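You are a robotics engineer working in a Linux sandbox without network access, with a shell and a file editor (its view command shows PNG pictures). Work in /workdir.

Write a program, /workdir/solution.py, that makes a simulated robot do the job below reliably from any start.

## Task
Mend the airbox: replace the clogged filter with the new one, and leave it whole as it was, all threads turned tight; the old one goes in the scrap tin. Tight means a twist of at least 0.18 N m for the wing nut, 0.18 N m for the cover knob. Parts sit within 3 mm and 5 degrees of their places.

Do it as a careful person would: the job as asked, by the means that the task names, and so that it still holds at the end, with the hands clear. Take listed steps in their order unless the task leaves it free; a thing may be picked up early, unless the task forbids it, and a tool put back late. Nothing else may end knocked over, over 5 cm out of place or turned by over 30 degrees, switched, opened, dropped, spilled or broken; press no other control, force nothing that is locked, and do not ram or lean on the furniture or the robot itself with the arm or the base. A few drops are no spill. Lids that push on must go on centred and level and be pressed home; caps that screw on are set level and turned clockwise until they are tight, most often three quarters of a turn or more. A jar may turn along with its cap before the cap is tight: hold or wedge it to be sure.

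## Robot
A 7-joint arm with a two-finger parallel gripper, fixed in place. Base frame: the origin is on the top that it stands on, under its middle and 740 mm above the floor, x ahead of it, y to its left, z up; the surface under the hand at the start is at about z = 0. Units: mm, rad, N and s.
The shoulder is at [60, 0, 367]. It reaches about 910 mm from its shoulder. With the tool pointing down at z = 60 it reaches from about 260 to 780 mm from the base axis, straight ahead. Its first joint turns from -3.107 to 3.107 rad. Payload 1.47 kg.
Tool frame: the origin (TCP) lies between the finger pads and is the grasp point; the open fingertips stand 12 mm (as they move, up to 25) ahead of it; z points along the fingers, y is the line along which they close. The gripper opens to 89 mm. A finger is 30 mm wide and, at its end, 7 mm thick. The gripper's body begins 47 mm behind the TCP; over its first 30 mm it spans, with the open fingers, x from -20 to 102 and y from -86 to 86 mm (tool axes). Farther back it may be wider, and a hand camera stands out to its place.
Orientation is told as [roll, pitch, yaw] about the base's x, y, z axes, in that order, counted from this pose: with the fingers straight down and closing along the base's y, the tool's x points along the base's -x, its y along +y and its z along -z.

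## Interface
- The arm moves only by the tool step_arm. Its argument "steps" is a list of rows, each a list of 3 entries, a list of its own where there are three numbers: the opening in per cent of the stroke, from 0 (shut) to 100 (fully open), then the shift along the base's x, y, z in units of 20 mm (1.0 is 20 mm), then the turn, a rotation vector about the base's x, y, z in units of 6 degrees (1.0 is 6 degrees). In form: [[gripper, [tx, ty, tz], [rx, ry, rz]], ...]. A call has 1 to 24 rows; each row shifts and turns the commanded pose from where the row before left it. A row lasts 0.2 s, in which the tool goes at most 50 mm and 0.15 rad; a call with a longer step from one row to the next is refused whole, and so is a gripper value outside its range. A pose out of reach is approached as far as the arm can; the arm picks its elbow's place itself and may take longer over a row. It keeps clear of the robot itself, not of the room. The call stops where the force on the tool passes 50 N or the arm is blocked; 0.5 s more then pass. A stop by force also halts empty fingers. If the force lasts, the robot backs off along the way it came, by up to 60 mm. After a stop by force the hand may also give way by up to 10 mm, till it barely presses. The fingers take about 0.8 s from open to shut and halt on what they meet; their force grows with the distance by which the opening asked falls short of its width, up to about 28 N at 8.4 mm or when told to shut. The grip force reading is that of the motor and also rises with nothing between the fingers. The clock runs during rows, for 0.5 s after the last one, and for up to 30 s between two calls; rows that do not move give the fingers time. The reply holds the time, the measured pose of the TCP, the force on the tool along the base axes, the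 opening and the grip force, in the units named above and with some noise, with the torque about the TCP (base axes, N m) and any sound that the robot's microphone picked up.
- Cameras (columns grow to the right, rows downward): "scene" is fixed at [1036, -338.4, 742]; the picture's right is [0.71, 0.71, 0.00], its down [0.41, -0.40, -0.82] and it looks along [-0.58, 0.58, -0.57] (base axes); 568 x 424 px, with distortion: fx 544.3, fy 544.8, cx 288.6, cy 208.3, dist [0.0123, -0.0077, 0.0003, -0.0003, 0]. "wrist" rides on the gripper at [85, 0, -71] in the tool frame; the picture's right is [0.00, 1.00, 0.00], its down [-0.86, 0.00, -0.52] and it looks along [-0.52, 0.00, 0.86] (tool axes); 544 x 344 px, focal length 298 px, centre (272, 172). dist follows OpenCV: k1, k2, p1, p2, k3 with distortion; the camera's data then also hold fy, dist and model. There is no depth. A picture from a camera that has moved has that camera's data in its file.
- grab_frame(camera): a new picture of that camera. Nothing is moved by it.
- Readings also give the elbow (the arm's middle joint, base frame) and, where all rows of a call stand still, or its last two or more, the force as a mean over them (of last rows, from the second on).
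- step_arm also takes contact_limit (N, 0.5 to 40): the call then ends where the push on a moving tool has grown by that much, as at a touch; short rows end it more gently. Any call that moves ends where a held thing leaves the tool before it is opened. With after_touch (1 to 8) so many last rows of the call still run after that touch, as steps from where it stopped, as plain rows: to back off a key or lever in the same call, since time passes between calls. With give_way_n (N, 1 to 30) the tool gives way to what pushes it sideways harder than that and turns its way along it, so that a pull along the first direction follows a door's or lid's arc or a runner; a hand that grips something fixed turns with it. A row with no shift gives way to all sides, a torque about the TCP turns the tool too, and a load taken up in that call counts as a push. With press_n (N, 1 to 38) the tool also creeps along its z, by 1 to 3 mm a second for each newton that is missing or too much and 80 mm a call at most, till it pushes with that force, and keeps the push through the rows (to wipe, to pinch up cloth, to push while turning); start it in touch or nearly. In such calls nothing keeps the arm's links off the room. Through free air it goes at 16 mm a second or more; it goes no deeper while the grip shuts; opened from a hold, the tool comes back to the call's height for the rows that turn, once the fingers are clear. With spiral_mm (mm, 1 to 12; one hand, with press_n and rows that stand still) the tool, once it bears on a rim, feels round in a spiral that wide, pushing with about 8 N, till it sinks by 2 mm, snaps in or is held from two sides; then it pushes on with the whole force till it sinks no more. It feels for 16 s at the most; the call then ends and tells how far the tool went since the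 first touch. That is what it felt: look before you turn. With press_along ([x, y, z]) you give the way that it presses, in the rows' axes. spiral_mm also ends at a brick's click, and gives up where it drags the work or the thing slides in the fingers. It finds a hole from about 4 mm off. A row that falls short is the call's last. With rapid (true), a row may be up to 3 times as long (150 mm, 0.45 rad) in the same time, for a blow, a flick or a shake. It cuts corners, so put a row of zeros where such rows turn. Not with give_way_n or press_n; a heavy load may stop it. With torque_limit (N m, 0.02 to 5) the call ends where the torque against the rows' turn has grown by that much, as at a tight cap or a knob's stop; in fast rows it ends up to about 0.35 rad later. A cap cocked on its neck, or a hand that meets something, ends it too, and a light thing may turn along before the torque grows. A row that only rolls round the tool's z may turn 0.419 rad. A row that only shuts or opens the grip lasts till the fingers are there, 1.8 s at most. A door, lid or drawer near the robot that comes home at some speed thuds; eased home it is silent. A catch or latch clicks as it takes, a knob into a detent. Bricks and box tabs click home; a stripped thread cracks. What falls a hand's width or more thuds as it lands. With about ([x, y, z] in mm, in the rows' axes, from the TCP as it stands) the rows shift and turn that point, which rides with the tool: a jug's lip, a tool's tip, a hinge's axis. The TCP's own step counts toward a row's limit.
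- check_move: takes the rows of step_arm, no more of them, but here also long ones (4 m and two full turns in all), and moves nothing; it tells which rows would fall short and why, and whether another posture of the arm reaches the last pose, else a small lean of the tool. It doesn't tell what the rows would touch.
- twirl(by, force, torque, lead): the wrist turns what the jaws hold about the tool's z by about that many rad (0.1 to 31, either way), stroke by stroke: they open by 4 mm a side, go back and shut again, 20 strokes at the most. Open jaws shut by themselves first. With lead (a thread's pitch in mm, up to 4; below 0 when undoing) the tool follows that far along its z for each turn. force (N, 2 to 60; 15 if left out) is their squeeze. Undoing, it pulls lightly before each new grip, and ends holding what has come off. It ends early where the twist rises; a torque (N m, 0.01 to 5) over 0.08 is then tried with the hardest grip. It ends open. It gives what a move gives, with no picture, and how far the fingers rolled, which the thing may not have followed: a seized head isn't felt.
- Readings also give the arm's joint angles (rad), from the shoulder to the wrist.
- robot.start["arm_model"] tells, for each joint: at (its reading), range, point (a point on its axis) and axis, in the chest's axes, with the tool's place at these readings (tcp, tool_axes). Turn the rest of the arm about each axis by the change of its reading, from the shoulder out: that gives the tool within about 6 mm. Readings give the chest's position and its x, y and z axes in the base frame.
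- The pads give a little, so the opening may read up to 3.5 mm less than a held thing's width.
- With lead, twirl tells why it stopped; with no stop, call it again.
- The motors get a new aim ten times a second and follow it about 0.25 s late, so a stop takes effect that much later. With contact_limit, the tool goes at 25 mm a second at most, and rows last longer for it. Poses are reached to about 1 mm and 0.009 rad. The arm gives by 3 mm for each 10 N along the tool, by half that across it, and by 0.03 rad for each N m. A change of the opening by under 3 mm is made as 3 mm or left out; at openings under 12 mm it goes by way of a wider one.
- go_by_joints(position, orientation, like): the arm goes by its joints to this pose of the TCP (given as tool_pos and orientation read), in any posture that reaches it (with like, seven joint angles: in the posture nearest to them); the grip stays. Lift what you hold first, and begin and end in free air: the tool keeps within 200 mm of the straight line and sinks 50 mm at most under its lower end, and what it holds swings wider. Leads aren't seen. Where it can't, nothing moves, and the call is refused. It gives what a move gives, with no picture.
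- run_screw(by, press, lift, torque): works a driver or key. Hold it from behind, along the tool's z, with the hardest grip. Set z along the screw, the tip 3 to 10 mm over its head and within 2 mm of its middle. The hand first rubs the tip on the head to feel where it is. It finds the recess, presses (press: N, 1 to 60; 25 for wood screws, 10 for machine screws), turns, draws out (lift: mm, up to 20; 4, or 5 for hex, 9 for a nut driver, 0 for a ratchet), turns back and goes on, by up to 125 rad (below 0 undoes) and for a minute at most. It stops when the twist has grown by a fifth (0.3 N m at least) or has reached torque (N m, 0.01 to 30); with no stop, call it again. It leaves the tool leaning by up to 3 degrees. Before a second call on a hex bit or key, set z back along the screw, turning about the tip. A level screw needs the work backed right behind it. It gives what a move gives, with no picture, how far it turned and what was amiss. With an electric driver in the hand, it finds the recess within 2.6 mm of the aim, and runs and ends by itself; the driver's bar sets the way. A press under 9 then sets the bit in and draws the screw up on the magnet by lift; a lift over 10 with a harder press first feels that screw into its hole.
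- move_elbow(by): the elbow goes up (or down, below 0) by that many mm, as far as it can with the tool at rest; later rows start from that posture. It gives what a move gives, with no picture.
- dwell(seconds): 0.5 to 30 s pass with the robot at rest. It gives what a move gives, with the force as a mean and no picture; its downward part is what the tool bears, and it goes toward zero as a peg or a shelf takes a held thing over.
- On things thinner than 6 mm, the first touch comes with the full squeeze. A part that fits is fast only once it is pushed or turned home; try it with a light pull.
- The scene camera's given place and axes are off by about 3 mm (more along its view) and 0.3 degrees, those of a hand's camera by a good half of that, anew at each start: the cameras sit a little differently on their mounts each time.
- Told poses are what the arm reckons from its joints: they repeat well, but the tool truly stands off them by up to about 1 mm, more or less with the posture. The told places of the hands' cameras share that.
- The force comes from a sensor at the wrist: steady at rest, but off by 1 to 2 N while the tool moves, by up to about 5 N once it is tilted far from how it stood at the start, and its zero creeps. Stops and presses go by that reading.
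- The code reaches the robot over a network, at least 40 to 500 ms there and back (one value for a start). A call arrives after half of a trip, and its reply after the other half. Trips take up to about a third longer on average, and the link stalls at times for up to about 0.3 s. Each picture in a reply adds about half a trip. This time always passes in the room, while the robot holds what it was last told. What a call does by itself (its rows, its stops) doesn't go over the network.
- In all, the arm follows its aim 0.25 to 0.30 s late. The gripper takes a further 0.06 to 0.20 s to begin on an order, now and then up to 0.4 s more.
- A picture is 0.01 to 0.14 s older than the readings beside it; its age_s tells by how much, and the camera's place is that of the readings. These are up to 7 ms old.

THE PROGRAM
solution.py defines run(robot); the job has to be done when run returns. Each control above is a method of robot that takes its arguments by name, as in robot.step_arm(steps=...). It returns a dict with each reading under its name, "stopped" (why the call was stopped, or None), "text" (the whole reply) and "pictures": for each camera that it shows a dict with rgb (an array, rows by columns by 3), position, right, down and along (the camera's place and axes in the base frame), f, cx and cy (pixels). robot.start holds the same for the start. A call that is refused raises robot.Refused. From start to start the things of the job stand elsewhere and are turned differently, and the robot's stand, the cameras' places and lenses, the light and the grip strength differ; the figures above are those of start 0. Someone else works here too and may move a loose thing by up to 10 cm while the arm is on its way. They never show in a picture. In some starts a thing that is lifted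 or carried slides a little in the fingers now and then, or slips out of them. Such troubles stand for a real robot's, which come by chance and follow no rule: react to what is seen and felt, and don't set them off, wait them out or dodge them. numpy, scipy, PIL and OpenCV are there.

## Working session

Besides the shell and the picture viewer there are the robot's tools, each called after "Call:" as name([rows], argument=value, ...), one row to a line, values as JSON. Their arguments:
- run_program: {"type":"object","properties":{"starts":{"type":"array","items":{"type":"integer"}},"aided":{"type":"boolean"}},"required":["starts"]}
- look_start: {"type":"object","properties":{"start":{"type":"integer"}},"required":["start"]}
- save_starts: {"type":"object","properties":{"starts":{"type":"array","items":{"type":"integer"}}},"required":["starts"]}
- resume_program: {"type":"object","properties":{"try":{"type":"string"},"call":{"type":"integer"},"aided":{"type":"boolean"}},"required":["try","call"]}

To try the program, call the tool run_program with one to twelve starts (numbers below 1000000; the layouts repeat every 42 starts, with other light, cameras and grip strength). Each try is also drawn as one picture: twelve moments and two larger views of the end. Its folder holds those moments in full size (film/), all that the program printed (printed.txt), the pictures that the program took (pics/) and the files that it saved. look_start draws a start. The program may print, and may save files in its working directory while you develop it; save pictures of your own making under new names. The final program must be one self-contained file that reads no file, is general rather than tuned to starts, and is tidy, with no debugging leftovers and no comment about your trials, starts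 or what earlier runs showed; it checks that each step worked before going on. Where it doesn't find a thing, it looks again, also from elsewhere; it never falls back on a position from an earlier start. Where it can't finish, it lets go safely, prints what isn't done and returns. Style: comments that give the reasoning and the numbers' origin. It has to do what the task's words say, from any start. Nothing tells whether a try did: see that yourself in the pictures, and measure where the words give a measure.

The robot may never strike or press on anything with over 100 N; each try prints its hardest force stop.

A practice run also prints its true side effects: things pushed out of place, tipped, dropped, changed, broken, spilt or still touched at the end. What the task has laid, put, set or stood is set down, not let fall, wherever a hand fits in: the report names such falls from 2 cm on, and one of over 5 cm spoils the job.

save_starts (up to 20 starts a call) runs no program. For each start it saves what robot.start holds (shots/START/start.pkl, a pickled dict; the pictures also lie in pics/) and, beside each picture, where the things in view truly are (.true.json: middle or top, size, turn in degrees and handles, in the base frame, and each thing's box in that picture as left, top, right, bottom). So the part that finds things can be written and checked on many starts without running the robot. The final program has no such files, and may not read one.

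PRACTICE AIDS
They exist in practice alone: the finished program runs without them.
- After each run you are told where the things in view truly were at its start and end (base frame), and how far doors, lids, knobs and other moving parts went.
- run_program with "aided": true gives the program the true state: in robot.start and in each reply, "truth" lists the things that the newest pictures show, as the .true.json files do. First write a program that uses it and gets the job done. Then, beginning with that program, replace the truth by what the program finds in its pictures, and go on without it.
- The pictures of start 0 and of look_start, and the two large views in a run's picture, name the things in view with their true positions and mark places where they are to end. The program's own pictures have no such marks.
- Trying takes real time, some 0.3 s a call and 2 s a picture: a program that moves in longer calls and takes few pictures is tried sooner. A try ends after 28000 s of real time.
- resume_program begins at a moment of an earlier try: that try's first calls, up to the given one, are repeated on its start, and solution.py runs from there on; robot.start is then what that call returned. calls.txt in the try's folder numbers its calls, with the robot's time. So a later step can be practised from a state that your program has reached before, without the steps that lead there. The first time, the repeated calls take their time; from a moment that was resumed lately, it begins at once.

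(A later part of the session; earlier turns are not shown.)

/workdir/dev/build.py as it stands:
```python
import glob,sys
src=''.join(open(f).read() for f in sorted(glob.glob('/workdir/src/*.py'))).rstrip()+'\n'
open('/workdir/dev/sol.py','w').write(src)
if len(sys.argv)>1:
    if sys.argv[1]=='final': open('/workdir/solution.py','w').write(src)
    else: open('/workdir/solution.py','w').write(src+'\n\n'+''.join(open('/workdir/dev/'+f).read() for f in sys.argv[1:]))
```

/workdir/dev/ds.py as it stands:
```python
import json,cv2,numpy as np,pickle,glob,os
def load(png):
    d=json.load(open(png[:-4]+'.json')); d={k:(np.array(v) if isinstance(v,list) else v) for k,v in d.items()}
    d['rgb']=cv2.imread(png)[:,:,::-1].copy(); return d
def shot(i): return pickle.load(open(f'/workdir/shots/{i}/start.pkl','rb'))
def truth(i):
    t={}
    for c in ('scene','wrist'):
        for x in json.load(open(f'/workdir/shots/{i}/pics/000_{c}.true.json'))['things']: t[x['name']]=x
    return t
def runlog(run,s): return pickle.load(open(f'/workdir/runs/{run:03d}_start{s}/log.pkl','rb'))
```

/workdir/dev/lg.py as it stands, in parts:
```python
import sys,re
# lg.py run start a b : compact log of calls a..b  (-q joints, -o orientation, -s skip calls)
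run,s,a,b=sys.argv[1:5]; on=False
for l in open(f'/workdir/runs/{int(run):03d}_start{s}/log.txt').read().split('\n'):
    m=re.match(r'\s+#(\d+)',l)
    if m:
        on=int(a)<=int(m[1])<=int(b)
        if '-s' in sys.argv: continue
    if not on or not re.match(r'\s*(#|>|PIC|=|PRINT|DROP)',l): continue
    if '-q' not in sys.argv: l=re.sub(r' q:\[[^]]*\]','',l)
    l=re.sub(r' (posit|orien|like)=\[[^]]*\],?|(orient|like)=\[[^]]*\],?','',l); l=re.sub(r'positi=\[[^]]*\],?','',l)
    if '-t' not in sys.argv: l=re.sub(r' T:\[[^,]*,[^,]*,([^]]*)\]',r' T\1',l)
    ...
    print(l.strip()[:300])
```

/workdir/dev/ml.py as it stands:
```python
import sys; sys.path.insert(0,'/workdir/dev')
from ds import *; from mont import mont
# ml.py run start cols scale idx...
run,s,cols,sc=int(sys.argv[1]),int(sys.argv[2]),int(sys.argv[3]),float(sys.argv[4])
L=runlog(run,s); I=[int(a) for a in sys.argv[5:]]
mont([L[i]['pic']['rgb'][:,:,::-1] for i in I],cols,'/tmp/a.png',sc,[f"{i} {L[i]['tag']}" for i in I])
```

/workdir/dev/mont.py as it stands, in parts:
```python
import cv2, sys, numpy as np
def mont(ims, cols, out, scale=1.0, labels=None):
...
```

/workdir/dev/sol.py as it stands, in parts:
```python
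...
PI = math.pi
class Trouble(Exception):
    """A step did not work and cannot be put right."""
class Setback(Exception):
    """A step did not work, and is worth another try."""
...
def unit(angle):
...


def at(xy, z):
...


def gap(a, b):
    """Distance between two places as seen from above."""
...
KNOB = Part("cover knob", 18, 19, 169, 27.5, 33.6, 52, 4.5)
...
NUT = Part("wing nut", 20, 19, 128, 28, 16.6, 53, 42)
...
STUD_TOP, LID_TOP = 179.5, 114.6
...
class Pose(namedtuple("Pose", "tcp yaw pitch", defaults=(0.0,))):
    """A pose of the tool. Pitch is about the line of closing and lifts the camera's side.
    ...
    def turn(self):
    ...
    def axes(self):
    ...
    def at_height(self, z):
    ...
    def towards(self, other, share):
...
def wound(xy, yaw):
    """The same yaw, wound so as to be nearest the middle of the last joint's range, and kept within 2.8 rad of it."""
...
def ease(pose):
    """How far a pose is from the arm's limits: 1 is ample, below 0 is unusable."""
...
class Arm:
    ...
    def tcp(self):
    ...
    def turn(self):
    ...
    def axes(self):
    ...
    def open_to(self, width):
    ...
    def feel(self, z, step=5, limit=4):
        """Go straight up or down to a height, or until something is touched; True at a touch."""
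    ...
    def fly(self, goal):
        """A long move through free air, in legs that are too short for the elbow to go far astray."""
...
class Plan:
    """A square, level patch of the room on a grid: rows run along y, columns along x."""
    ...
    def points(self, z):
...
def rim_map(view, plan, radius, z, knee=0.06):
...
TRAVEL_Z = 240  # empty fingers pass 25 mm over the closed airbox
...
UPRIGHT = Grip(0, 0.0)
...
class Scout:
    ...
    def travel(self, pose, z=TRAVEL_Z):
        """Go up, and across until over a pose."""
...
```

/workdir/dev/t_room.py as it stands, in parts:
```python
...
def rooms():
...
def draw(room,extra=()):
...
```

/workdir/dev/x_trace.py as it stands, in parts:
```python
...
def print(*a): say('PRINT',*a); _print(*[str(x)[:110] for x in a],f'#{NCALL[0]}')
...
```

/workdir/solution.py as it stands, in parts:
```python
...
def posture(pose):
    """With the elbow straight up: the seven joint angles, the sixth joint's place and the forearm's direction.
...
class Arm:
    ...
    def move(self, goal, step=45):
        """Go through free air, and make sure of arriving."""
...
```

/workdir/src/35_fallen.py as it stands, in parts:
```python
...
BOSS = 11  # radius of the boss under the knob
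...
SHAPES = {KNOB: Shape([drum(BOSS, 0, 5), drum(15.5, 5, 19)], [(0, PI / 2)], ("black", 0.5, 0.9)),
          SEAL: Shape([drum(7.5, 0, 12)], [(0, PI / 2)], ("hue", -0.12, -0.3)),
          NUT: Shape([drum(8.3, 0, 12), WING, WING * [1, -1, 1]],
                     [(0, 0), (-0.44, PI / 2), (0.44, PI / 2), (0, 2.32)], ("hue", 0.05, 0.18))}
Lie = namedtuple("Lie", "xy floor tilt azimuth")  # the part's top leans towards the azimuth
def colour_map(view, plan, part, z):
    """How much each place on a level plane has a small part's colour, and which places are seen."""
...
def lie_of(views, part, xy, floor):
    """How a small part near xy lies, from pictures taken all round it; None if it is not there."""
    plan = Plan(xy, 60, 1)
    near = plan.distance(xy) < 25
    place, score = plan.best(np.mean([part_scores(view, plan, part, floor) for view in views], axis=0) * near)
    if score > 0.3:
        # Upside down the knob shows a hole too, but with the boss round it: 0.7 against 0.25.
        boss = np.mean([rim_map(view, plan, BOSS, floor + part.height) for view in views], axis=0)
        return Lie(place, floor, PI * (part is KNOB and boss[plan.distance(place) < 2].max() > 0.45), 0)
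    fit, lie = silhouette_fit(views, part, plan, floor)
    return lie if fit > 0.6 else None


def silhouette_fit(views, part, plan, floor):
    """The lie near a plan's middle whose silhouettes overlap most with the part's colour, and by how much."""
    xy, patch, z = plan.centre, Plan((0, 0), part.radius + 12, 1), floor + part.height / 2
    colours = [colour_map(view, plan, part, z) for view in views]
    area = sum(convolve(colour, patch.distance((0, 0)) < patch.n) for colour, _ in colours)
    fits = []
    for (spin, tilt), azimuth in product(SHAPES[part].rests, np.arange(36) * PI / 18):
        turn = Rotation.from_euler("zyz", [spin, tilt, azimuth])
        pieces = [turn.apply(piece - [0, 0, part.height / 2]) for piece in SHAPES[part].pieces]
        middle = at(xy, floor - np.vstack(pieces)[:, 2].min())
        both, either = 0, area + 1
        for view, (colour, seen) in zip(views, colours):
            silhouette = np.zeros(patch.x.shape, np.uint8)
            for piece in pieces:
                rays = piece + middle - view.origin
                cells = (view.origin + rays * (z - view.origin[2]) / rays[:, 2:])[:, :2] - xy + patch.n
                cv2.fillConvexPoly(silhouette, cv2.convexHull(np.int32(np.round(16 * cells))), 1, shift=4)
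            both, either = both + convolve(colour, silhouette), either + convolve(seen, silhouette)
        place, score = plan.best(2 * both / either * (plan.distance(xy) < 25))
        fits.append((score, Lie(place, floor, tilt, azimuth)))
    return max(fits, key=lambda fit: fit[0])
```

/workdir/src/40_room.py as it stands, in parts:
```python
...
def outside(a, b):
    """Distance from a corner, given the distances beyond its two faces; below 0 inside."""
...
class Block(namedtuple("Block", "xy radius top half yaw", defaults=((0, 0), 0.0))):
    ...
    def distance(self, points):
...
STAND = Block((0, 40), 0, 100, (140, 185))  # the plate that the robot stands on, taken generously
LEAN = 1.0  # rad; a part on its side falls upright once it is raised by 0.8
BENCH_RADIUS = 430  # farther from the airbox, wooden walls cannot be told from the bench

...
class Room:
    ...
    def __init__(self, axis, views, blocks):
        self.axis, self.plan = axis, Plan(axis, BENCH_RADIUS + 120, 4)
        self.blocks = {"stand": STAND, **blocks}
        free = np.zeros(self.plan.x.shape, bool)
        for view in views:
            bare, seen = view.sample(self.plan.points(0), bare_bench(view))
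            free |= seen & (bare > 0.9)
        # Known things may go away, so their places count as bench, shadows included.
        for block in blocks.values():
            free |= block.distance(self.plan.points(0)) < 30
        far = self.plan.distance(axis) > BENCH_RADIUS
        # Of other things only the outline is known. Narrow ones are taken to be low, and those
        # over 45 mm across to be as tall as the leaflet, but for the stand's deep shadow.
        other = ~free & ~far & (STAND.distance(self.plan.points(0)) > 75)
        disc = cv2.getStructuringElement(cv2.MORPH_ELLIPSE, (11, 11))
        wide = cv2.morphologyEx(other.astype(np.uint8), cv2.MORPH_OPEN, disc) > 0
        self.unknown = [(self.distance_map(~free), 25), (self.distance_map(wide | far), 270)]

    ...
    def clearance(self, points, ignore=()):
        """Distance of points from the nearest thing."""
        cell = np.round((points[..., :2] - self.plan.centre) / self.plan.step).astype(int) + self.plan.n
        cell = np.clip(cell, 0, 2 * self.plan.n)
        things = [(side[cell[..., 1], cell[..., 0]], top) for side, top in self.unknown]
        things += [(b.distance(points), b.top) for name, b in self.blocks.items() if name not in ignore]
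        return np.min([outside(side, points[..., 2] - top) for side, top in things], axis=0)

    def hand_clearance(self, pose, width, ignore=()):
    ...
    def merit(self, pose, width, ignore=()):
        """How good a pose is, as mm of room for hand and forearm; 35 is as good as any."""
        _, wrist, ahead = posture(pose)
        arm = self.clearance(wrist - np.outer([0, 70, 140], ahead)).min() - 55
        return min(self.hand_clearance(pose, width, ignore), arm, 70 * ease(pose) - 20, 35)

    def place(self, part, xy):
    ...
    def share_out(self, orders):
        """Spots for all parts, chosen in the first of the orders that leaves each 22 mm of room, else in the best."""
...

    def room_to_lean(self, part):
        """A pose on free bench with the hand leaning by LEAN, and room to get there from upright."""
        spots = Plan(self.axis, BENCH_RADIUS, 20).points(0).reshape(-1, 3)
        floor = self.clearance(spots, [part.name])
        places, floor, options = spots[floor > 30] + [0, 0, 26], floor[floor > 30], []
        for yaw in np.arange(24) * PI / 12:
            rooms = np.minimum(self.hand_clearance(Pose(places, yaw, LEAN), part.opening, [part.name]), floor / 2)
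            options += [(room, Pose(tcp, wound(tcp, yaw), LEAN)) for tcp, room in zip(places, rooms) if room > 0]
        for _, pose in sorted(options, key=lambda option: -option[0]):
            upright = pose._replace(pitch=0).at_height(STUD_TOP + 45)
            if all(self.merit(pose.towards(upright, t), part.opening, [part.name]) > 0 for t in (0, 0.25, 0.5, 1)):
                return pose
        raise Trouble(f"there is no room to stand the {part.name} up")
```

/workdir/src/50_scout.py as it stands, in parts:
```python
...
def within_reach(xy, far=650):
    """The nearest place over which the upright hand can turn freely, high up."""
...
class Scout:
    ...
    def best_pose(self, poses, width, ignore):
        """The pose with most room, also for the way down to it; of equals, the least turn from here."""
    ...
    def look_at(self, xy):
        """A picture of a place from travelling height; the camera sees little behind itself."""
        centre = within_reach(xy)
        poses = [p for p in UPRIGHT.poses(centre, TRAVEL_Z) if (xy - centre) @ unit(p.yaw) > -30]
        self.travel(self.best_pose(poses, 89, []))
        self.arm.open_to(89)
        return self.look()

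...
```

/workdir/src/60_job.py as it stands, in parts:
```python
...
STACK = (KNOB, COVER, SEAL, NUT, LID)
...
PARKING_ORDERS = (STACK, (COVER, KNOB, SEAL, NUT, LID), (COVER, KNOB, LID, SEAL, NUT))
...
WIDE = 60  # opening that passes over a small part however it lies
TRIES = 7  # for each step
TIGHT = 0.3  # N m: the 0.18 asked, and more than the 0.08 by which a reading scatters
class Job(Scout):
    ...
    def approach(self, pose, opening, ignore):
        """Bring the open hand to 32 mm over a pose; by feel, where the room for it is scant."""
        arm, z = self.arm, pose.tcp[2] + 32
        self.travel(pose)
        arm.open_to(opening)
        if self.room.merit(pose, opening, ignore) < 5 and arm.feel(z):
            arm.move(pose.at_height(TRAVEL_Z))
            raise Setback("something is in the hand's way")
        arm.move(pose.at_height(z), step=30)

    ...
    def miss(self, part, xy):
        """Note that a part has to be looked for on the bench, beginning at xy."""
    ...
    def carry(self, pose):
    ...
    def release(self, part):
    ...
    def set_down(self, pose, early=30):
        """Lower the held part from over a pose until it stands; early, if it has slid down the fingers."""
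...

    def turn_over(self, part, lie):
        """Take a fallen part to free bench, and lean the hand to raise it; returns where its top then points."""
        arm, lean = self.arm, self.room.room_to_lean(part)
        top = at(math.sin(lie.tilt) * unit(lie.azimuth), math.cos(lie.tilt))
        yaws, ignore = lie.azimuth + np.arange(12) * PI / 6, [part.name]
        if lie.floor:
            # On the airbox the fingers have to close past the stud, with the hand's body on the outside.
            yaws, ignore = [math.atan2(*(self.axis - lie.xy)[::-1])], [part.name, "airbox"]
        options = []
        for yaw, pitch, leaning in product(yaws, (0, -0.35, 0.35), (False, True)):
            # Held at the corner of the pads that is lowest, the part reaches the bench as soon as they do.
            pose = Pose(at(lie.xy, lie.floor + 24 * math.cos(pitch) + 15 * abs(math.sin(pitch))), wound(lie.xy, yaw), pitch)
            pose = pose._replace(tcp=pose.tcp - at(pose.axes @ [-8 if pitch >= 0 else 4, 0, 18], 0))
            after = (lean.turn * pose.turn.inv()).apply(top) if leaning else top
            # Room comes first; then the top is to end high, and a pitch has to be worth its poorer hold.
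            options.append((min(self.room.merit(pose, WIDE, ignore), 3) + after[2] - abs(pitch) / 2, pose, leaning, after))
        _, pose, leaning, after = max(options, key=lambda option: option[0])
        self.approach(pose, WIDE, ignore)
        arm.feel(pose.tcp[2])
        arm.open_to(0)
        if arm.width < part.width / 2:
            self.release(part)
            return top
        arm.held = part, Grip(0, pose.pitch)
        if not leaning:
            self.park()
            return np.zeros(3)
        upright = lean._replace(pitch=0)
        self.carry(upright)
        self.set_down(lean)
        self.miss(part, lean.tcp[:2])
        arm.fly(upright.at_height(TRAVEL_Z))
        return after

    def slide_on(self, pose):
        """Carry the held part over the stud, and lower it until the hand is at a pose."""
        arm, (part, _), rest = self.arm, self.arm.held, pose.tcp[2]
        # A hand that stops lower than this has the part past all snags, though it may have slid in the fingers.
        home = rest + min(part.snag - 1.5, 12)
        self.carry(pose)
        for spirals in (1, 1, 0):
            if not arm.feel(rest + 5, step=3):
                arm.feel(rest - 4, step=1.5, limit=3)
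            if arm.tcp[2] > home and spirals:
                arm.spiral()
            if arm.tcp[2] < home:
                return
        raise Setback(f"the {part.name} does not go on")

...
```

```bash
cd /workdir && python3 - <<'EOF'
p='src/35_fallen.py'; s=open(p).read()
s=s.replace("[(0, 0), (-0.44, PI / 2), (0.44, PI / 2), (0, 2.32)]","[(0, 0), (-0.44, PI / 2), (0.44, PI / 2), (0, 2.32), (0, PI)]")
a=s.index("    if score > 0.3:"); b=s.index("def silhouette_fit")
s=s[:a]+'''    if score > 0.5:
        # Upside down the knob shows a hole too, but with the boss's rim round it: 0.5 or more against 0.2.
        boss = np.median([rim_map(view, plan, BOSS, floor + part.height) for view in views], axis=0)
        return Lie(place, floor, PI * (part is KNOB and boss[plan.distance(place) < 2].max() > 0.35), 0)
    # On the bench other brass things reach 0.68; on the airbox there are none.
    fit, lie = silhouette_fit(views, part, plan, floor)
    return lie if fit > (0.5 if floor else 0.7) else None


'''+s[b:]
open(p,'w').write(s)

p='src/40_room.py'; s=open(p).read()
s=s.replace('''        # Known things may go away''','''        # Bench is seen past a narrow thing from one side or another. Those that could be
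        # taken for one of the small parts are marked by their colour.
        for part in SHAPES:
            colour, seen = (sum(maps) for maps in zip(*(colour_map(view, self.plan, part, 8) for view in views)))
            free &= cv2.dilate(np.uint8(colour > 0.6 * seen), np.ones((5, 5))) == 0
        # Known things may go away''')
s=s.replace('''        things = [(side[cell[..., 1], cell[..., 0]], top) for side, top in self.unknown]
''','''        things = [(side[cell[..., 1], cell[..., 0]], top) for side, top in self.unknown if "unknown" not in ignore]
''')
open(p,'w').write(s)

p='src/60_job.py'; s=open(p).read()
a=s.index('    def turn_over('); b=s.index('    def slide_on(')
s=s[:a]+'''    def turn_over(self, part, lie):
        """Take a fallen part to free bench, and pitch the hand to raise it; returns where its top then points."""
        arm = self.arm
        pose, goal, top = self.plan_turn(part, lie)
        self.travel(pose._replace(pitch=0))
        self.approach(pose, WIDE, [part.name] + ["airbox"] * bool(lie.floor))
        arm.feel(pose.tcp[2])
        arm.open_to(0)
        if arm.width < part.width / 2:
            self.release(part)
            raise Setback(f"the fallen {part.name} was missed")
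        arm.held = part, UPRIGHT
        # The hand only swings round while it is upright, where the wrist is far from flipping over.
        self.carry(pose._replace(pitch=0))
        self.carry(goal._replace(pitch=0))
        self.set_down(goal)
        self.miss(part, goal.tcp[:2])
        arm.fly(goal._replace(pitch=0).at_height(TRAVEL_Z))
        return top

    def plan_turn(self, part, lie):
        """The poses in which to take a fallen part and to set it down, and where its top then points."""
        room, lean, ignore = self.room, self.room.room_to_lean(part), [part.name] + ["airbox"] * bool(lie.floor)
        goals = [goal for goal in (lean._replace(pitch=pitch) for pitch in PITCHES) if room.merit(goal, WIDE, ignore) > -5]
        # On the airbox the fingers have to close past the stud, with the hand's body on the outside.
        yaws = [math.atan2(*(self.axis - lie.xy)[::-1])] if lie.floor else lie.azimuth + np.arange(12) * PI / 6
        top, plans = at(math.sin(lie.tilt) * unit(lie.azimuth), math.cos(lie.tilt)), []
        for yaw, pitch in product(yaws, [0] if lie.floor else PITCHES):
            # The pads' lowest corner goes to the floor. Held near it, the part also reaches the bench as soon as they do.
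            pose = Pose(at(lie.xy, lie.floor + 24 * math.cos(pitch) + 15 * abs(math.sin(pitch))), wound(lie.xy, yaw), pitch)
            pose = pose._replace(tcp=pose.tcp - at(pose.axes @ [-8 if pitch >= 0 else 4, 0, 18], 0))
            way = (pose, pose.at_height(TRAVEL_Z), pose._replace(pitch=pitch / 2).at_height(TRAVEL_Z))
            # Room from known things comes first; unknown ones may well be lower than they are taken to be.
            known, unknown = (min(room.merit(p, WIDE, ignore + more) for p in way) for more in (["unknown"], []))
            for goal in goals:
                after = (goal.turn * pose.turn.inv()).apply(top)
                # Then the top is to end high, and a pitch has to be worth its poorer hold.
                plans.append((min(known, 5) + min(unknown, 0) / 20 + after[2] - abs(pitch) / 2, pose, goal, after))
        return max(plans, key=lambda plan: plan[0])[1:]

'''+s[b:]
s=s.replace("TRIES = 7","PITCHES = (-0.35, 0, 0.35, 0.7, LEAN)  # for a fallen part; below the first, the camera meets the bench\nTRIES = 8")
open(p,'w').write(s)
EOF
python3 dev/build.py >/dev/null; cd dev && cat > t_room2.py <<'EOF'
from t_room import *
from mont import mont
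ims=[];lab=[]
for s,room in rooms():
    res=''
    try: spots=room.share_out(PARKING_ORDERS)
    except Trouble as e: print(s,e); continue
    ex=[]
    for q in STACK: room.place(q,spots[q])
    for q in (NUT,):
        try: p=room.room_to_lean(q); ex+=[(p.tcp,p.tcp-247*p.axes[:,2])]; res+=''.join('+' if room.merit(p._replace(pitch=x),60,[q.name])>-5 else '-' for x in PITCHES)
        except Trouble as e: res+='NONE'
    print(s,[round(gap(spots[q],room.axis)) for q in STACK],res,end=' | ')
    ims.append(draw(room,ex)); lab.append(s)
mont(ims,7,'/tmp/a.png',0.72,lab)
EOF
python3 t_room2.py
```

```text
1 [180, 200, 218, 252, 327] --+++ | 2 [173, 236, 261, 202, 318] NONE | 6 [173, 215, 184, 184, 261] -++++ | 10 [177, 240, 162, 161, 291] ---++ | 11 [188, 214, 184, 237, 278] --+++ | 12 [201, 228, 241, 272, 330] --+++ | 15 [178, 277, 206, 236, 283] +++++ | 20 [173, 250, 212, 245, 316] ---++ | 21 [180, 215, 184, 238, 302] +++++ | 25 [178, 231, 182, 228, 212] ---++ | 27 [192, 219, 211, 270, 314] --+++ | 29 [184, 212, 184, 237, 286] +++++ | 42 [173, 220, 184, 220, 272] -++++ | 45 [173, 228, 184, 196, 286] --+++ | 46 [188, 206, 198, 261, 308] +++++ | 47 [184, 215, 200, 245, 296] ---++ | 50 [200, 209, 255, 319, 294] +++++ | 51 [180, 225, 184, 202, 269] --+++ | 55 [177, 201, 219, 251, 287] ---++ | 
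```

View /tmp/a.png

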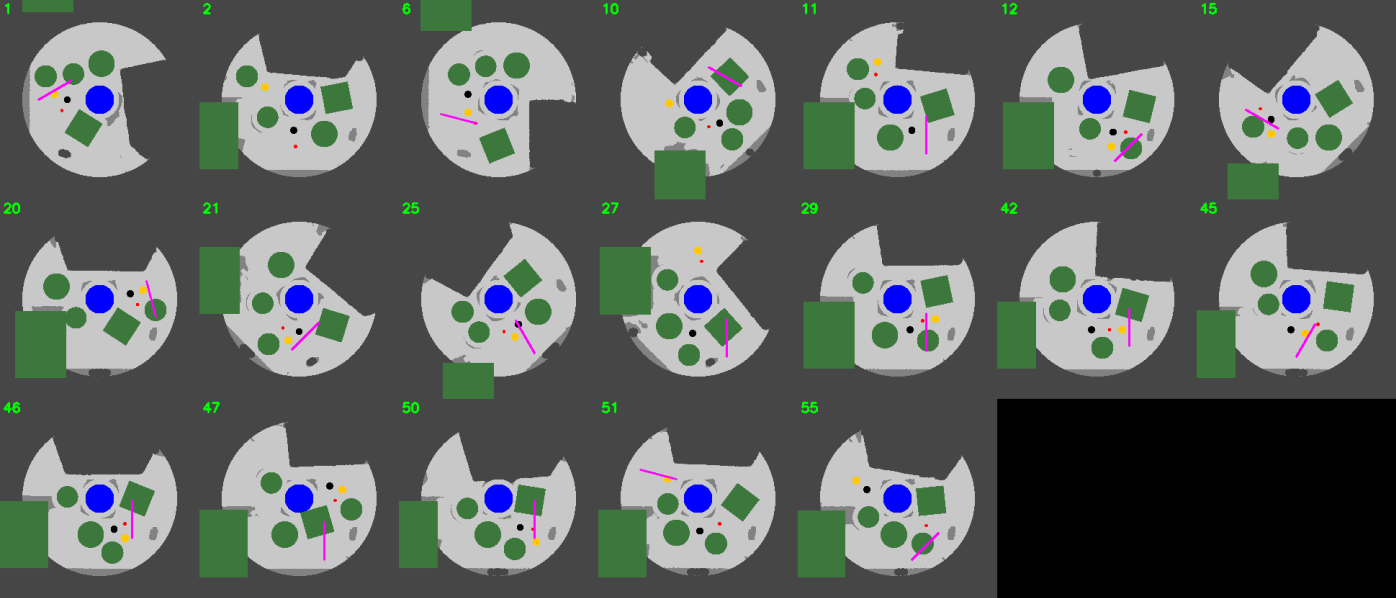

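```bash
cd /workdir && python3 - <<'EOF'
p='src/40_room.py'; s=open(p).read()
a=s.index('    def room_to_lean(')
s=s[:a]+'''    def room_to_pitch(self, part, pitch):
        """A pose on free bench with the hand pitched, and room to get there from upright; None if there is none."""
        spots = Plan(self.axis, BENCH_RADIUS, 20).points(0).reshape(-1, 3)
        floor = self.clearance(spots, [part.name])
        places, floor, options = spots[floor > 30] + [0, 0, 26], floor[floor > 30], []
        for yaw in np.arange(24) * PI / 12:
            rooms = np.minimum(self.hand_clearance(Pose(places, yaw, pitch), part.opening, [part.name]), floor / 2)
            options += [(room, Pose(tcp, wound(tcp, yaw), pitch)) for tcp, room in zip(places, rooms) if room > 0]
        for _, pose in sorted(options, key=lambda option: -option[0]):
            upright = pose._replace(pitch=0).at_height(STUD_TOP + 45)
            way = [pose] + [pose.at_height(80).towards(upright, t) for t in (0, 0.25, 0.5, 1)]
            if all(ease(p) > 0.3 and self.merit(p, part.opening, [part.name]) > 0 for p in way):
                return pose
        return None


'''
s=s.replace("LEAN = 1.0  # rad; a part on its side falls upright once it is raised by 0.8\n","")
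open(p,'w').write(s)
p='src/60_job.py'; s=open(p).read()
s=s.replace('''        room, lean, ignore = self.room, self.room.room_to_lean(part), [part.name] + ["airbox"] * bool(lie.floor)
        goals = [goal for goal in (lean._replace(pitch=pitch) for pitch in PITCHES) if room.merit(goal, WIDE, ignore) > -5]
''','''        room, ignore = self.room, [part.name] + ["airbox"] * bool(lie.floor)
        goals = [goal for goal in (room.room_to_pitch(part, pitch) for pitch in PITCHES) if goal]
        if not goals:
            raise Trouble(f"there is no room to stand the {part.name} up")
''')
s=s.replace("PITCHES = (-0.35, 0, 0.35, 0.7, LEAN)  # for a fallen part; below the first, the camera meets the bench\n",
"""# Pitches for handling a fallen part. Below the first the camera meets the bench, beyond the
# last the arm runs out of reach; a part on its side falls upright once it is raised by 0.8 rad.
PITCHES = (-0.35, 0, 0.35, 0.7, 1.0)
""")
open(p,'w').write(s)
EOF
python3 dev/build.py >/dev/null; cd dev && cat > t_room2.py <<'EOF'
from t_room import *
for s,room in rooms():
    spots=room.share_out(PARKING_ORDERS); t=time.time()
    for q in STACK[:4]: room.place(q,spots[q])
    P=[room.room_to_pitch(NUT,x) for x in PITCHES]
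    print(s,[p and round(room.clearance(at(p.tcp,0),[NUT.name])) for p in P],round(time.time()-t,1),end=' | ')
EOF
python3 t_room2.py; cd ..; python3 dev/lg.py 32 4 425 440 | cut -c1-170;  grep -n "find_tin" runs/032_start3/log.txt | head
```

```text
1 [90, 99, 99, 92, 50] 0.3 | 2 [105, 109, 94, 56, None] 0.4 | 6 [126, 126, 126, 112, 72] 0.4 | 10 [80, 60, 77, 46, 44] 1.2 | 11 [112, 119, 119, 97, 90] 0.3 | 12 [92, 94, 94, 94, 72] 0.2 | 15 [117, 112, 112, 107, 46] 0.4 | 20 [110, 107, 110, 103, 59] 0.2 | 21 [101, 113, 113, 104, 91] 0.2 | 25 [104, 104, 115, 91, 34] 0.5 | 27 [115, 113, 115, 82, 65] 0.3 | 29 [112, 109, 109, 107, 112] 0.3 | 42 [126, 120, 120, 109, 89] 0.3 | 45 [130, 119, 119, 119, 108] 0.3 | 46 [107, 107, 102, 107, 90] 0.2 | 47 [87, 90, 87, 87, 52] 0.7 | 50 [104, 104, 104, 105, 89] 0.2 | 51 [112, 134, 118, 114, 108] 0.3 | 55 [104, 112, 103, 102, 87] 0.3 | #426 635 n6 g100 d[-81.4,2.1,0] r[0.18,0.2,-0.42]  p:[554.8,243.1,239.9] o:2.201 F:[0,-0.8,-0.3] T0.0 w:88.8
#427 637 n6 g100 d[-81.4,2.0,0] r[0.24,0.11,-0.42]  p:[472.9,243.7,239.2] o:1.78 F:[0.2,0.3,-0.2] T0.02 w:88.8
#428 639 n1 g47  p:[473.0,243.6,239.3] o:1.778 T0.01 w:42.0
#429 640 n4 g47 d[0.1,0.4,-95.8]  p:[472.9,245.2,144.5] o:1.778 F:[-0.1,0.1,-0.2] T0.01 w:42.0
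#430 642 n7 g47 d[0,0,-32.2] contac=4 p:[473.0,244.9,111.8] o:1.79 F:[0,0,0] T0.01 w:42.0
#431 644 n1 g0  p:[473.3,244.8,112.0] o:1.791 T0.02 w:26.4
#432 649 n24 g0 d[0,0,116.9] contac=15 p:[473.5,244.6,229.8] o:1.787 F:[0.2,-0.2,-0.8] T0.02 w:26.4
#433 650 n3 g0 d[0,0,14.6] contac=15 p:[473.0,244.9,244.3] o:1.787 F:[0.2,0,-0.8] T0.02 w:26.4
#434 654 n8 g0 d[221.2,-9.1,0]  p:[695.3,236.9,245.0] o:1.787 F:[0,0.1,-0.8] T0.03 w:26.4
#435 655 n2 g0  p:[694.9,235.6,244.3] o:1.787 T0.0 w:26.4
>> set_down #435
#436 657 n5 g0 d[-0.1,0.1,-138.7]  p:[695.3,236.5,106.0] o:1.789 F:[0.4,-0.1,-0.5] T0.03 w:26.4
#437 660 n10 g0 d[0,0,-47.3] contac=4 p:[695.4,236.0,74.0] o:1.789 F:[0.4,-0.1,0.4] T0.03 w:26.4 stopped in row 9:TOUCH
PRINT Trying again with the clogged filter: the clogged filter cannot be set down.
> park #437
#438 662 n6 g0 d[0,0,169.5]  p:[695.0,235.8,243.0] o:1.787 F:[0,-0.3,-0.9] T0.0 w:26.4
#439 664 n10 g0 d[-269.5,74.8,0] r[0,0,0.42]  p:[425.8,310.7,242.6] o:2.199 F:[-0.2,-0.2,-0.7] T-0.01 w:26.4
#440 667 n10 g0 d[-269.6,74.9,0.2] r[0,0,0.42]  p:[155.7,385.4,243.2] o:2.618 F:[0,-0.7,-0.8] T-0.03 w:26.4
46:   = find_tin (0.79, [713.6716630366136, 303.6430849093261])
516:   = find_tin (0.87, [721.6716630366136, 319.6430849093261])
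541:   = find_tin (0.78, [721.6716630366136, 317.6430849093261])
```

```bash
cd /workdir && grep -n "find_tin" runs/032_start4/log.txt; python3 - <<'EOF'
import sys; sys.path.insert(0,'/workdir/dev')
from ds import *
for s in (3,15,4):
    L=runlog(32,s); last=None
    for i,e in enumerate(L):
        for x in e['truth']:
            if x['name']=='air scrap':
                k=(x['top'],x['yaw'])
                if k!=last: print(s,i,e['call'],e['tag'][-40:],k)
                last=k
L=runlog(32,4); print([(i,e['call']) for i,e in enumerate(L) if 'scrap' in e['tag']])
EOF
```

```text
45:   = find_tin (0.76, [635.974915524674, 240.62851198122286])
511:   = find_tin (0.84, [655.974915524674, 232.62851198122286])
544:   = find_tin (0.84, [641.974915524674, 238.62851198122286])
584:   = find_tin (0.86, [639.974915524674, 238.62851198122286])
3 0 7 prepare/survey/airbox_guesses ([715.0, 303.0, 4.0], -8.0)
3 24 226 tand_up/search_fallen/viewpoints/look_at ([722.0, 316.0, 4.0], -12.0)
15 0 5 prepare/survey/airbox_guesses ([449.0, 584.0, 4.0], 32.0)
15 48 530 scrap/look_at ([455.0, 586.0, 4.0], 31.0)
4 0 6 prepare/survey/airbox_guesses ([637.0, 239.0, 4.0], -22.0)
[(39, 425), (40, 452), (42, 468), (43, 486)]
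```

```bash
cd /workdir && python3 dev/lg.py 32 3 196 226 -o | cut -c1-150 | grep -v "g100 d\[[-0-9.,]\{5,14\}\]  p\|g100  p"; python3 dev/lg.py 32 15 518 530 -o | cut -c1-170;  python3 dev/ml.py 32 4 3 0.8 39 40 42; cp /tmp/a.png /tmp/b.png
```

```text
#196 291 n6 g100 r[0,0,2.0]  p:[621.3,254.1,239.4] o:[0,-0.002,-0.712] F:[-0.1,0.3,-0.2] T-0.01 w:88.8
#197 292 go_b   p:[621.6,254.0,239.5] o:[-0.002,0.002,-0.716] F:[-0.1,0.1,-0.2] T-0.01 w:88.8
PIC 23 sight/stand_up/search_fallen/look_closely filter lid:[480, 290, 117]y0t0 stud seal:[623, 253, 6]y-19t0 airbox cover:[300, 420, 51]y0t0 wing nut
= part_scores ('seal', 1.0, [621.0, 252.0])
= part_scores ('seal', 0.94, [621.0, 253.0])
= part_scores ('seal', 1.0, [621.0, 253.0])
>>>>> turn_over seal #202
#204 300 n6 g100 d[0.8,0.1,-0.1] r[-0.1,-0.06,-0.63]  p:[621.7,253.9,240.3] o:[0,-0.119,-1.351] F:[0.2,0.1,-0.1] T-0.01 w:88.8
#205 302 n6 g100 d[0.8,0,-0.1] r[-0.11,0.01,-0.63]  p:[622.6,254.1,240.4] o:[0.003,-0.236,-1.984] F:[0,-0.2,-0.8] T-0.01 w:88.8
#206 304 n6 g100 d[0.8,0,-0.2] r[-0.08,0.08,-0.63]  p:[622.3,253.3,239.7] o:[-0.005,-0.356,-2.614] F:[0.1,0.1,-1.3] T0.0 w:88.8
#207 305 n1 g67  p:[622.2,253.2,239.9] o:[-0.005,-0.356,-2.613] T0.02 w:59.9
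#208 311 n24 g67 d[0,0,-116.9] contac=4 p:[622.7,253.9,122.4] o:[-0.005,-0.356,-2.613] F:[0.2,0.5,-1.1] T0.02 w:59.9
#209 314 n13 g67 d[0,0,-63.3] contac=4 p:[623.0,253.6,58.7] o:[-0.006,-0.356,-2.614] F:[0.1,0.4,-1.0] T0.01 w:59.9
#210 315 n1 g67 d[0.3,0.2,0]  p:[622.8,253.5,58.5] o:[-0.006,-0.356,-2.614] F:[0.1,0.4,-0.9] T0.02 w:59.9
#211 317 n7 g67 d[0,0,-31.6] contac=4 p:[622.7,253.9,26.8] o:[0.003,-0.349,-2.616] F:[0.3,0.5,-0.9] T0.02 w:59.9
#212 318 n1 g0  p:[623.9,254.5,28.7] o:[0.002,-0.346,-2.616] T0.0 w:11.9
>>>>>> park #212
#213 320 n7 g0 d[0,0,197.3]  p:[622.7,253.5,224.8] o:[0.002,-0.349,-2.616] F:[0.1,0.5,-1.3] T0.01 w:11.9
#214 322 n5 g0 d[-15.3,-52.8,0] r[0,0,-0.52]  p:[607.3,200.9,225.0] o:[0.002,-0.353,-3.14] F:[0.1,0.8,-1.0] T0.04 w:11.9
#215 324 go_b   p:[607.4,200.9,225.4] o:[0.005,-0.354,-3.14] F:[0.1,0.6,-1.0] T0.03 w:11.9
#216 325 n5 g0 d[-14.9,-52.9,-0.5] r[0,-0.01,-0.53]  p:[592.3,147.0,224.8] o:[-0.002,-0.354,2.615] F:[0.2,1.2,-0.6] T0.05 w:11.9
>>>>>>> set_down #216
#217 327 n5 g0 d[0.1,0.3,-142.4]  p:[592.3,148.6,81.8] o:[-0.003,-0.351,2.616] F:[0.1,0.9,-0.3] T0.04 w:11.9
#218 330 n10 g0 d[0,0,-46.8] contac=4 p:[592.1,148.7,35.1] o:[-0.003,-0.351,2.618] F:[0.1,1.0,-0.6] T0.04 w:11.9
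#219 332 n18 g0 d[0,0,-26.0] contac=3 p:[592.3,148.6,28.7] o:[-0.003,-0.351,2.616] F:[-0.2,0.8,-0.1] T0.04 w:11.9 stopped in row 7:TOUCH
#220 333 n1 g38  p:[592.3,148.6,28.7] o:[-0.003,-0.351,2.616] T0.05 w:34.0
#221 334 n2 g38 d[0,0,35.0]  p:[592.2,148.1,63.7] o:[-0.003,-0.351,2.616] F:[0.2,1.1,-0.5] T0.04 w:34.0
#222 336 n4 g38 d[0,0,176.3]  p:[592.4,147.9,240.5] o:[-0.004,-0.349,2.616] F:[0.1,0.8,-0.5] T0.02 w:34.0
#223 337 n3 g38 d[-2.7,1.6,-0.2] r[-0.18,-0.3,0]  p:[589.0,149.9,239.8] o:[0.002,0,2.622] F:[-0.1,0.1,-0.2] T-0.01 w:34.0
PIC 24 sight/stand_up/search_fallen/viewpoints/look_at new filter:[325, 261, 23]y-137t0 filter lid:[480, 290, 117]y0t0 stud seal:[588, 151, 6]y-75t0 a
= part_scores ('seal', 1.0, [587.0, 150.0])
>>>>> look_closely #226
#518 728 n3 g0 d[0,0,14.6] contac=15 p:[280.6,596.5,244.5] o:[0,-0.539,2.08] F:[-0.3,-0.7,-0.7] T0.02 w:27.2
#519 731 n8 g0 d[220.3,-1.9,0] r[0,0,-0.3]  p:[500.8,595.1,244.4] o:[0.002,-0.536,1.782] F:[-0.1,-0.6,-1.0] T0.04 w:27.2
>> set_down #519
#520 732 n5 g0 d[0.1,-0.2,-138.8]  p:[501.3,595.3,105.8] o:[0,-0.536,1.782] F:[-0.1,-0.4,-0.8] T0.04 w:27.2
#521 735 n10 g0 d[0,0,-47.2] contac=4 p:[500.8,595.1,58.9] o:[0.002,-0.538,1.782] F:[0,-0.5,-0.3] T0.04 w:27.2
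#522 737 n18 g0 d[0,0,-26.0] contac=3 p:[500.9,595.0,51.0] o:[0.002,-0.536,1.782] F:[-0.4,-0.8,-0.2] T0.05 w:27.2 stopped in row 8:TOUCH
#523 738 n1 g47  p:[501.2,595.6,51.9] o:[0,-0.541,1.784] T0.05 w:41.5
#524 739 n2 g47 d[0,0,35.0]  p:[501.1,594.5,86.1] o:[0,-0.539,1.784] F:[-0.3,-0.8,0.2] T0.02 w:41.5
#525 741 n4 g47 d[0,0,154.0]  p:[501.2,594.9,240.9] o:[0,-0.541,1.784] F:[0.3,-0.5,0.5] T0.07 w:41.5
#526 742 n5 g47 d[-75.3,-57.6,-0.3] r[-0.53,-0.13,0.05]  p:[425.5,537.3,240.2] o:[-0.002,0.002,1.832] F:[-0.1,-0.6,0.3] T0.0 w:41.5
#527 744 go_b   p:[425.6,537.7,240.2] o:[-0.002,0.005,1.832] F:[-0.1,-0.8,0.4] T0.0 w:41.5
#528 745 n1 g100  p:[425.9,537.6,240.1] o:[0,0.005,1.832] T0.0 w:88.7
#529 746 n1 g100  p:[425.9,537.6,240.1] o:[0,0.005,1.832] T0.0 w:88.7
PIC 48 scrap/look_at new filter:[248, 366, 23]y88t0 filter lid:[-9, 449, 12]y45t0 stud seal:[51, 529, 6]y-135t180 airbox cover:[420, 369, 51]y30t0 wing nut:[91, 400, 10]y
= part_scores ('clogged filter', 1.0, [461.0, 588.0])
= find_tin (0.79, [456.77502523308016, 587.2377077021096])
> fit new filter #530
>> sight new filter #530
```

View /tmp/a.png

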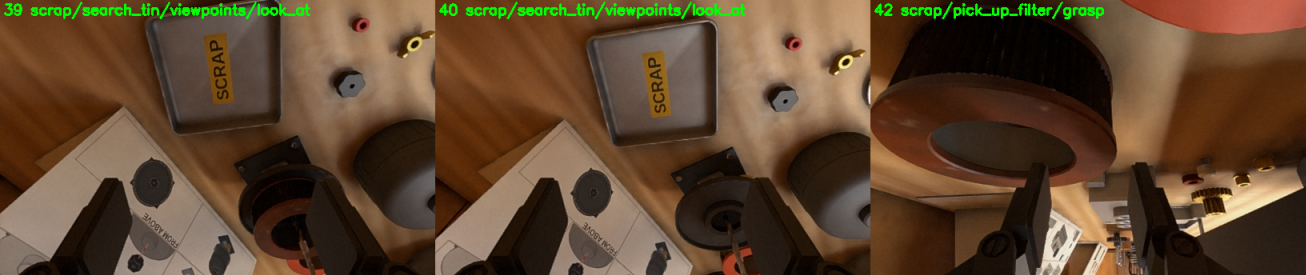

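```bash
cd /workdir && python3 - <<'EOF'
p='src/50_scout.py'; s=open(p).read()
s=s.replace('''        """A picture of a place from travelling height; the camera sees little behind itself."""
        centre = within_reach(xy)
        poses = [p for p in UPRIGHT.poses(centre, TRAVEL_Z) if (xy - centre) @ unit(p.yaw) > -30]
        self.travel(self.best_pose(poses, 89, []))
''','''        """A picture of a place from travelling height, and from short of it: the camera sees little behind itself."""
        poses = [Pose(at(within_reach(xy - 50 * unit(p.yaw)), TRAVEL_Z), p.yaw) for p in UPRIGHT.poses(xy, TRAVEL_Z)]
        self.travel(self.best_pose([p for p in poses if (xy - p.tcp[:2]) @ unit(p.yaw) > 30], 89, []))
''')
open(p,'w').write(s)
p='src/40_room.py'; s=open(p).read()
s=s.replace('''        self.blocks = {"stand": STAND, **blocks}
''','''        self.blocks = {"stand": STAND, **blocks}
        self.barred = []  # poses on the way down to which the hand has met something
''')
s=s.replace('''        _, wrist, ahead = posture(pose)
        arm = self''','''        if any(gap(p.tcp, pose.tcp) < 20 and (p.turn * pose.turn.inv()).magnitude() < 0.6 for p in self.barred):
            return -100
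        _, wrist, ahead = posture(pose)
        arm = self''')
open(p,'w').write(s)
p='src/60_job.py'; s=open(p).read()
s=s.replace('''            arm.move(pose.at_height(TRAVEL_Z))
            raise Setback("something''','''            self.room.barred.append(pose)
            arm.move(pose.at_height(TRAVEL_Z))
            raise Setback("something''')
open(p,'w').write(s)
EOF
python3 dev/build.py x_log.py x_trace.py x_drop2.py && python3 dev/undefined.py; sed -i 's/^def print(\*a): say(.PRINT.,\*a); _print(.*$/def print(*a):\n    say("PRINT",*a)\n    if "let fall" not in a[0]: _print(*[str(x).replace("Trying again with the ","")[:90] for x in a],f"#{NCALL[0]}")/' dev/x_trace.py; python3 dev/build.py x_log.py x_trace.py x_drop2.py; python3 -m py_compile solution.py
```

```text
unused ['STK']
```

Call:
run_program(starts=[9,13,14,18,19,22,23,24,26,28], aided=true)

```text
start 9: the program ran to its end; ended at 1450 s after 1080 calls; force stops 0; side effects: none; picture: runs/033_start9/film.png
truly, at the start (base frame, mm): new filter middle [262.0, 260.0, 23.0], turned -122.0 degrees; airbox cover middle [430.0, 290.0, 117.0], turned 0.0 degrees; cover knob middle [430.0, 290.0, 178.0], turned 0.0 degrees; air scrap top [664.0, 269.0, 4.0], turned -37.0 degrees
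truly, at the end (base frame, mm): airbox cover middle [430.0, 290.0, 117.0], turned 0.0 degrees; cover knob middle [430.0, 290.0, 178.0], turned -42.0 degrees; clogged filter middle [669.0, 274.0, 27.0], turned 0.0 degrees; air scrap top [664.0, 269.0, 4.0], turned -37.0 degrees; leaflet middle [513.0, 571.0, 133.0], turned -2.0 degrees; scrap tin middle [664.0, 269.0, 14.0], turned -37.0 degrees
seal: the seal was missed. #861
The airbox is mended, and the clogged filter is in the tin. #1079

start 13: the program ran to its end; ended at 1583 s after 1055 calls; force stops 0; side effects: none; picture: runs/033_start13/film.png
truly, at the start (base frame, mm): new filter middle [269.0, 189.0, 23.0], turned 109.0 degrees; airbox cover middle [430.0, 290.0, 117.0], turned 0.0 degrees; cover knob middle [430.0, 290.0, 178.0], turned 0.0 degrees; air scrap top [617.0, 279.0, 4.0], turned 6.0 degrees; leaflet middle [502.0, 523.0, 133.0], turned -9.0 degrees; scrap tin middle [617.0, 279.0, 14.0], turned 6.0 degrees
truly, at the end (base frame, mm): airbox cover middle [429.0, 290.0, 117.0], turned 1.0 degrees; cover knob middle [430.0, 290.0, 178.0], turned 74.0 degrees; clogged filter middle [613.0, 279.0, 27.0], turned 0.0 degrees; air scrap top [617.0, 279.0, 4.0], turned 6.0 degrees; leaflet middle [502.0, 523.0, 133.0], turned -9.0 degrees; scrap tin middle [617.0, 279.0, 14.0], turned 6.0 degrees
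The airbox is mended, and the clogged filter is in the tin. #1054

start 14: the program ran to its end; ended at 1340 s after 985 calls; force stops 0; side effects: none; picture: runs/033_start14/film.png
truly, at the start (base frame, mm): new filter middle [187.0, 255.0, 23.0], turned -98.0 degrees; airbox cover middle [380.0, 290.0, 117.0], turned 0.0 degrees; cover knob middle [380.0, 290.0, 178.0], turned 0.0 degrees; air scrap top [629.0, 290.0, 4.0], turned -1.0 degrees
truly, at the end (base frame, mm): airbox cover middle [380.0, 291.0, 117.0], turned 0.0 degrees; cover knob middle [380.0, 290.0, 178.0], turned 35.0 degrees; clogged filter middle [637.0, 293.0, 27.0], turned 1.0 degrees; air scrap top [629.0, 290.0, 4.0], turned -1.0 degrees; leaflet middle [382.0, 533.0, 133.0], turned 4.0 degrees; scrap tin middle [629.0, 290.0, 14.0], turned -1.0 degrees
The airbox is mended, and the clogged filter is in the tin. #984

start 18: the program ran to its end; ended at 1959 s after 1221 calls; force stops 0; side effects: none; picture: runs/033_start18/film.png
truly, at the start (base frame, mm): new filter middle [186.0, -423.0, 23.0], turned 39.0 degrees; airbox cover middle [290.0, -530.0, 117.0], turned -90.0 degrees; cover knob middle [290.0, -530.0, 178.0], turned -90.0 degrees; air scrap top [255.0, -741.0, 4.0], turned -112.0 degrees; leaflet middle [521.0, -552.0, 133.0], turned -95.0 degrees; gear cover middle [345.0, 0.0, 23.0], turned -90.0 degrees
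truly, at the end (base frame, mm): airbox cover middle [291.0, -530.0, 117.0], turned -95.0 degrees; cover knob middle [290.0, -530.0, 178.0], turned -142.0 degrees; clogged filter middle [258.0, -740.0, 27.0], turned -159.0 degrees; air scrap top [255.0, -741.0, 4.0], turned -112.0 degrees; leaflet middle [521.0, -552.0, 133.0], turned -95.0 degrees; scrap tin middle [255.0, -741.0, 14.0], turned -112.0 degrees
filter lid: it slipped out of the fingers. #450
wing nut: it slipped out of the fingers. #581
wing nut: it slipped out of the fingers. #632
cover: the cover does not go on. #917
cover: it slipped out of the fingers. #942
cover: the cover was not found. #1027
The airbox is mended, and the clogged filter is in the tin. #1216

start 19: the program ran to its end; ended at 1556 s after 1027 calls; force stops 0; side effects: none; picture: runs/033_start19/film.png
truly, at the start (base frame, mm): new filter middle [271.0, 253.0, 23.0], turned -14.0 degrees; airbox cover middle [430.0, 290.0, 117.0], turned 0.0 degrees; cover knob middle [430.0, 290.0, 178.0], turned 0.0 degrees; air scrap top [614.0, 336.0, 4.0], turned 2.0 degrees
truly, at the end (base frame, mm): airbox cover middle [430.0, 290.0, 117.0], turned 0.0 degrees; cover knob middle [430.0, 290.0, 178.0], turned -67.0 degrees; clogged filter middle [608.0, 331.0, 27.0], turned 2.0 degrees; air scrap top [614.0, 336.0, 4.0], turned 2.0 degrees; leaflet middle [434.0, 551.0, 133.0], turned -5.0 degrees; scrap tin middle [614.0, 336.0, 14.0], turned 2.0 degrees
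The airbox is mended, and the clogged filter is in the tin. #1026

start 22: the program ran to its end; ended at 1742 s after 940 calls; force stops 0; side effects: none; picture: runs/033_start22/film.png
truly, at the start (base frame, mm): new filter middle [288.0, 80.0, 23.0], turned -105.0 degrees; airbox cover middle [480.0, 240.0, 117.0], turned 0.0 degrees; cover knob middle [480.0, 240.0, 178.0], turned 0.0 degrees; air scrap top [723.0, 189.0, 4.0], turned 15.0 degrees
truly, at the end (base frame, mm): airbox cover middle [481.0, 241.0, 117.0], turned 15.0 degrees; cover knob middle [480.0, 240.0, 178.0], turned -145.0 degrees; clogged filter middle [728.0, 190.0, 27.0], turned -1.0 degrees; air scrap top [722.0, 189.0, 4.0], turned 15.0 degrees; leaflet middle [557.0, 481.0, 133.0], turned -11.0 degrees; scrap tin middle [722.0, 189.0, 14.0], turned 15.0 degrees
new filter: the new filter does not go on. #429
The airbox is mended, and the clogged filter is in the tin. #937

start 23: the program ran to its end; ended at 1701 s after 1039 calls; force stops 0; side effects: none; picture: runs/033_start23/film.png
truly, at the start (base frame, mm): new filter middle [346.0, 84.0, 23.0], turned 39.0 degrees; airbox cover middle [380.0, 240.0, 117.0], turned 0.0 degrees; cover knob middle [380.0, 240.0, 178.0], turned 0.0 degrees; air scrap top [629.0, 202.0, 4.0], turned -21.0 degrees; leaflet middle [543.0, 483.0, 133.0], turned -12.0 degrees
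truly, at the end (base frame, mm): airbox cover middle [379.0, 240.0, 117.0], turned 0.0 degrees; cover knob middle [380.0, 240.0, 178.0], turned -42.0 degrees; clogged filter middle [636.0, 206.0, 27.0], turned 0.0 degrees; air scrap top [629.0, 202.0, 4.0], turned -21.0 degrees; leaflet middle [543.0, 483.0, 133.0], turned -12.0 degrees; scrap tin middle [629.0, 202.0, 14.0], turned -21.0 degrees
The airbox is mended, and the clogged filter is in the tin. #1038

start 24: the program ran to its end; ended at 1566 s after 1147 calls; force stops 0; side effects: none; picture: runs/033_start24/film.png
truly, at the start (base frame, mm): new filter middle [324.0, 97.0, 23.0], turned 16.0 degrees; airbox cover middle [480.0, 240.0, 117.0], turned 0.0 degrees; cover knob middle [480.0, 240.0, 178.0], turned 0.0 degrees; air scrap top [683.0, 199.0, 4.0], turned -17.0 degrees
truly, at the end (base frame, mm): airbox cover middle [481.0, 240.0, 117.0], turned 0.0 degrees; cover knob middle [480.0, 240.0, 178.0], turned 27.0 degrees; clogged filter middle [692.0, 199.0, 27.0], turned -1.0 degrees; air scrap top [683.0, 199.0, 4.0], turned -17.0 degrees; leaflet middle [660.0, 462.0, 133.0], turned 12.0 degrees; scrap tin middle [683.0, 199.0, 14.0], turned -17.0 degrees
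seal: the seal was missed. #880
The airbox is mended, and the clogged filter is in the tin. #1146

start 26: the program ran to its end; ended at 1536 s after 1109 calls; force stops 0; side effects: none; picture: runs/033_start26/film.png
truly, at the start (base frame, mm): new filter middle [277.0, 306.0, 23.0], turned 37.0 degrees; airbox cover middle [170.0, 509.0, 117.0], turned 45.0 degrees; cover knob middle [170.0, 509.0, 178.0], turned 45.0 degrees; air scrap top [342.0, 625.0, 4.0], turned 53.0 degrees
truly, at the end (base frame, mm): airbox cover middle [170.0, 510.0, 117.0], turned 43.0 degrees; cover knob middle [170.0, 509.0, 178.0], turned 121.0 degrees; clogged filter middle [336.0, 624.0, 27.0], turned 28.0 degrees; air scrap top [342.0, 625.0, 4.0], turned 53.0 degrees; leaflet middle [146.0, 791.0, 133.0], turned 40.0 degrees; scrap tin middle [342.0, 625.0, 14.0], turned 53.0 degrees
cover knob: it slipped out of the fingers. #125
cover knob: it slipped out of the fingers. #256
The airbox is mended, and the clogged filter is in the tin. #1106

start 28: the program ran to its end; ended at 967 s after 563 calls; force stops 0; side effects: none; picture: runs/033_start28/film.png
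truly, at the start (base frame, mm): new filter middle [201.0, 154.0, 23.0], turned 51.0 degrees; airbox cover middle [380.0, 240.0, 117.0], turned 0.0 degrees; cover knob middle [380.0, 240.0, 178.0], turned 0.0 degrees; air scrap top [557.0, 162.0, 4.0], turned 14.0 degrees; leaflet middle [458.0, 462.0, 133.0], turned 2.0 degrees
truly, at the end (base frame, mm): new filter middle [201.0, 154.0, 23.0], turned 51.0 degrees; filter lid middle [711.0, 249.0, 12.0], turned -15.0 degrees; stud seal middle [500.0, -1.0, 6.0], turned 104.0 degrees; airbox cover middle [320.0, 30.0, 51.0], turned 0.0 degrees; wing nut middle [570.0, 9.0, 10.0], turned 65.0 degrees; cover knob middle [449.0, 49.0, 10.0], turned 67.0 degrees; clogged filter middle [564.0, 163.0, 27.0], turned -2.0 degrees; air scrap top [557.0, 162.0, 4.0], turned 14.0 degrees; vent plug middle [-55.0, 208.0, 9.0], turned 0.0 degrees; oil seal middle [-110.0, 208.0, 4.0], turned 0.0 degrees; gear cover middle [-150.0, 295.0, 23.0], turned 0.0 degrees; leaflet middle [458.0, 462.0, 133.0], turned 2.0 degrees
Giving up: the arm cannot reach a pose that it needs. Not done: fit the new filter, put on #562
```

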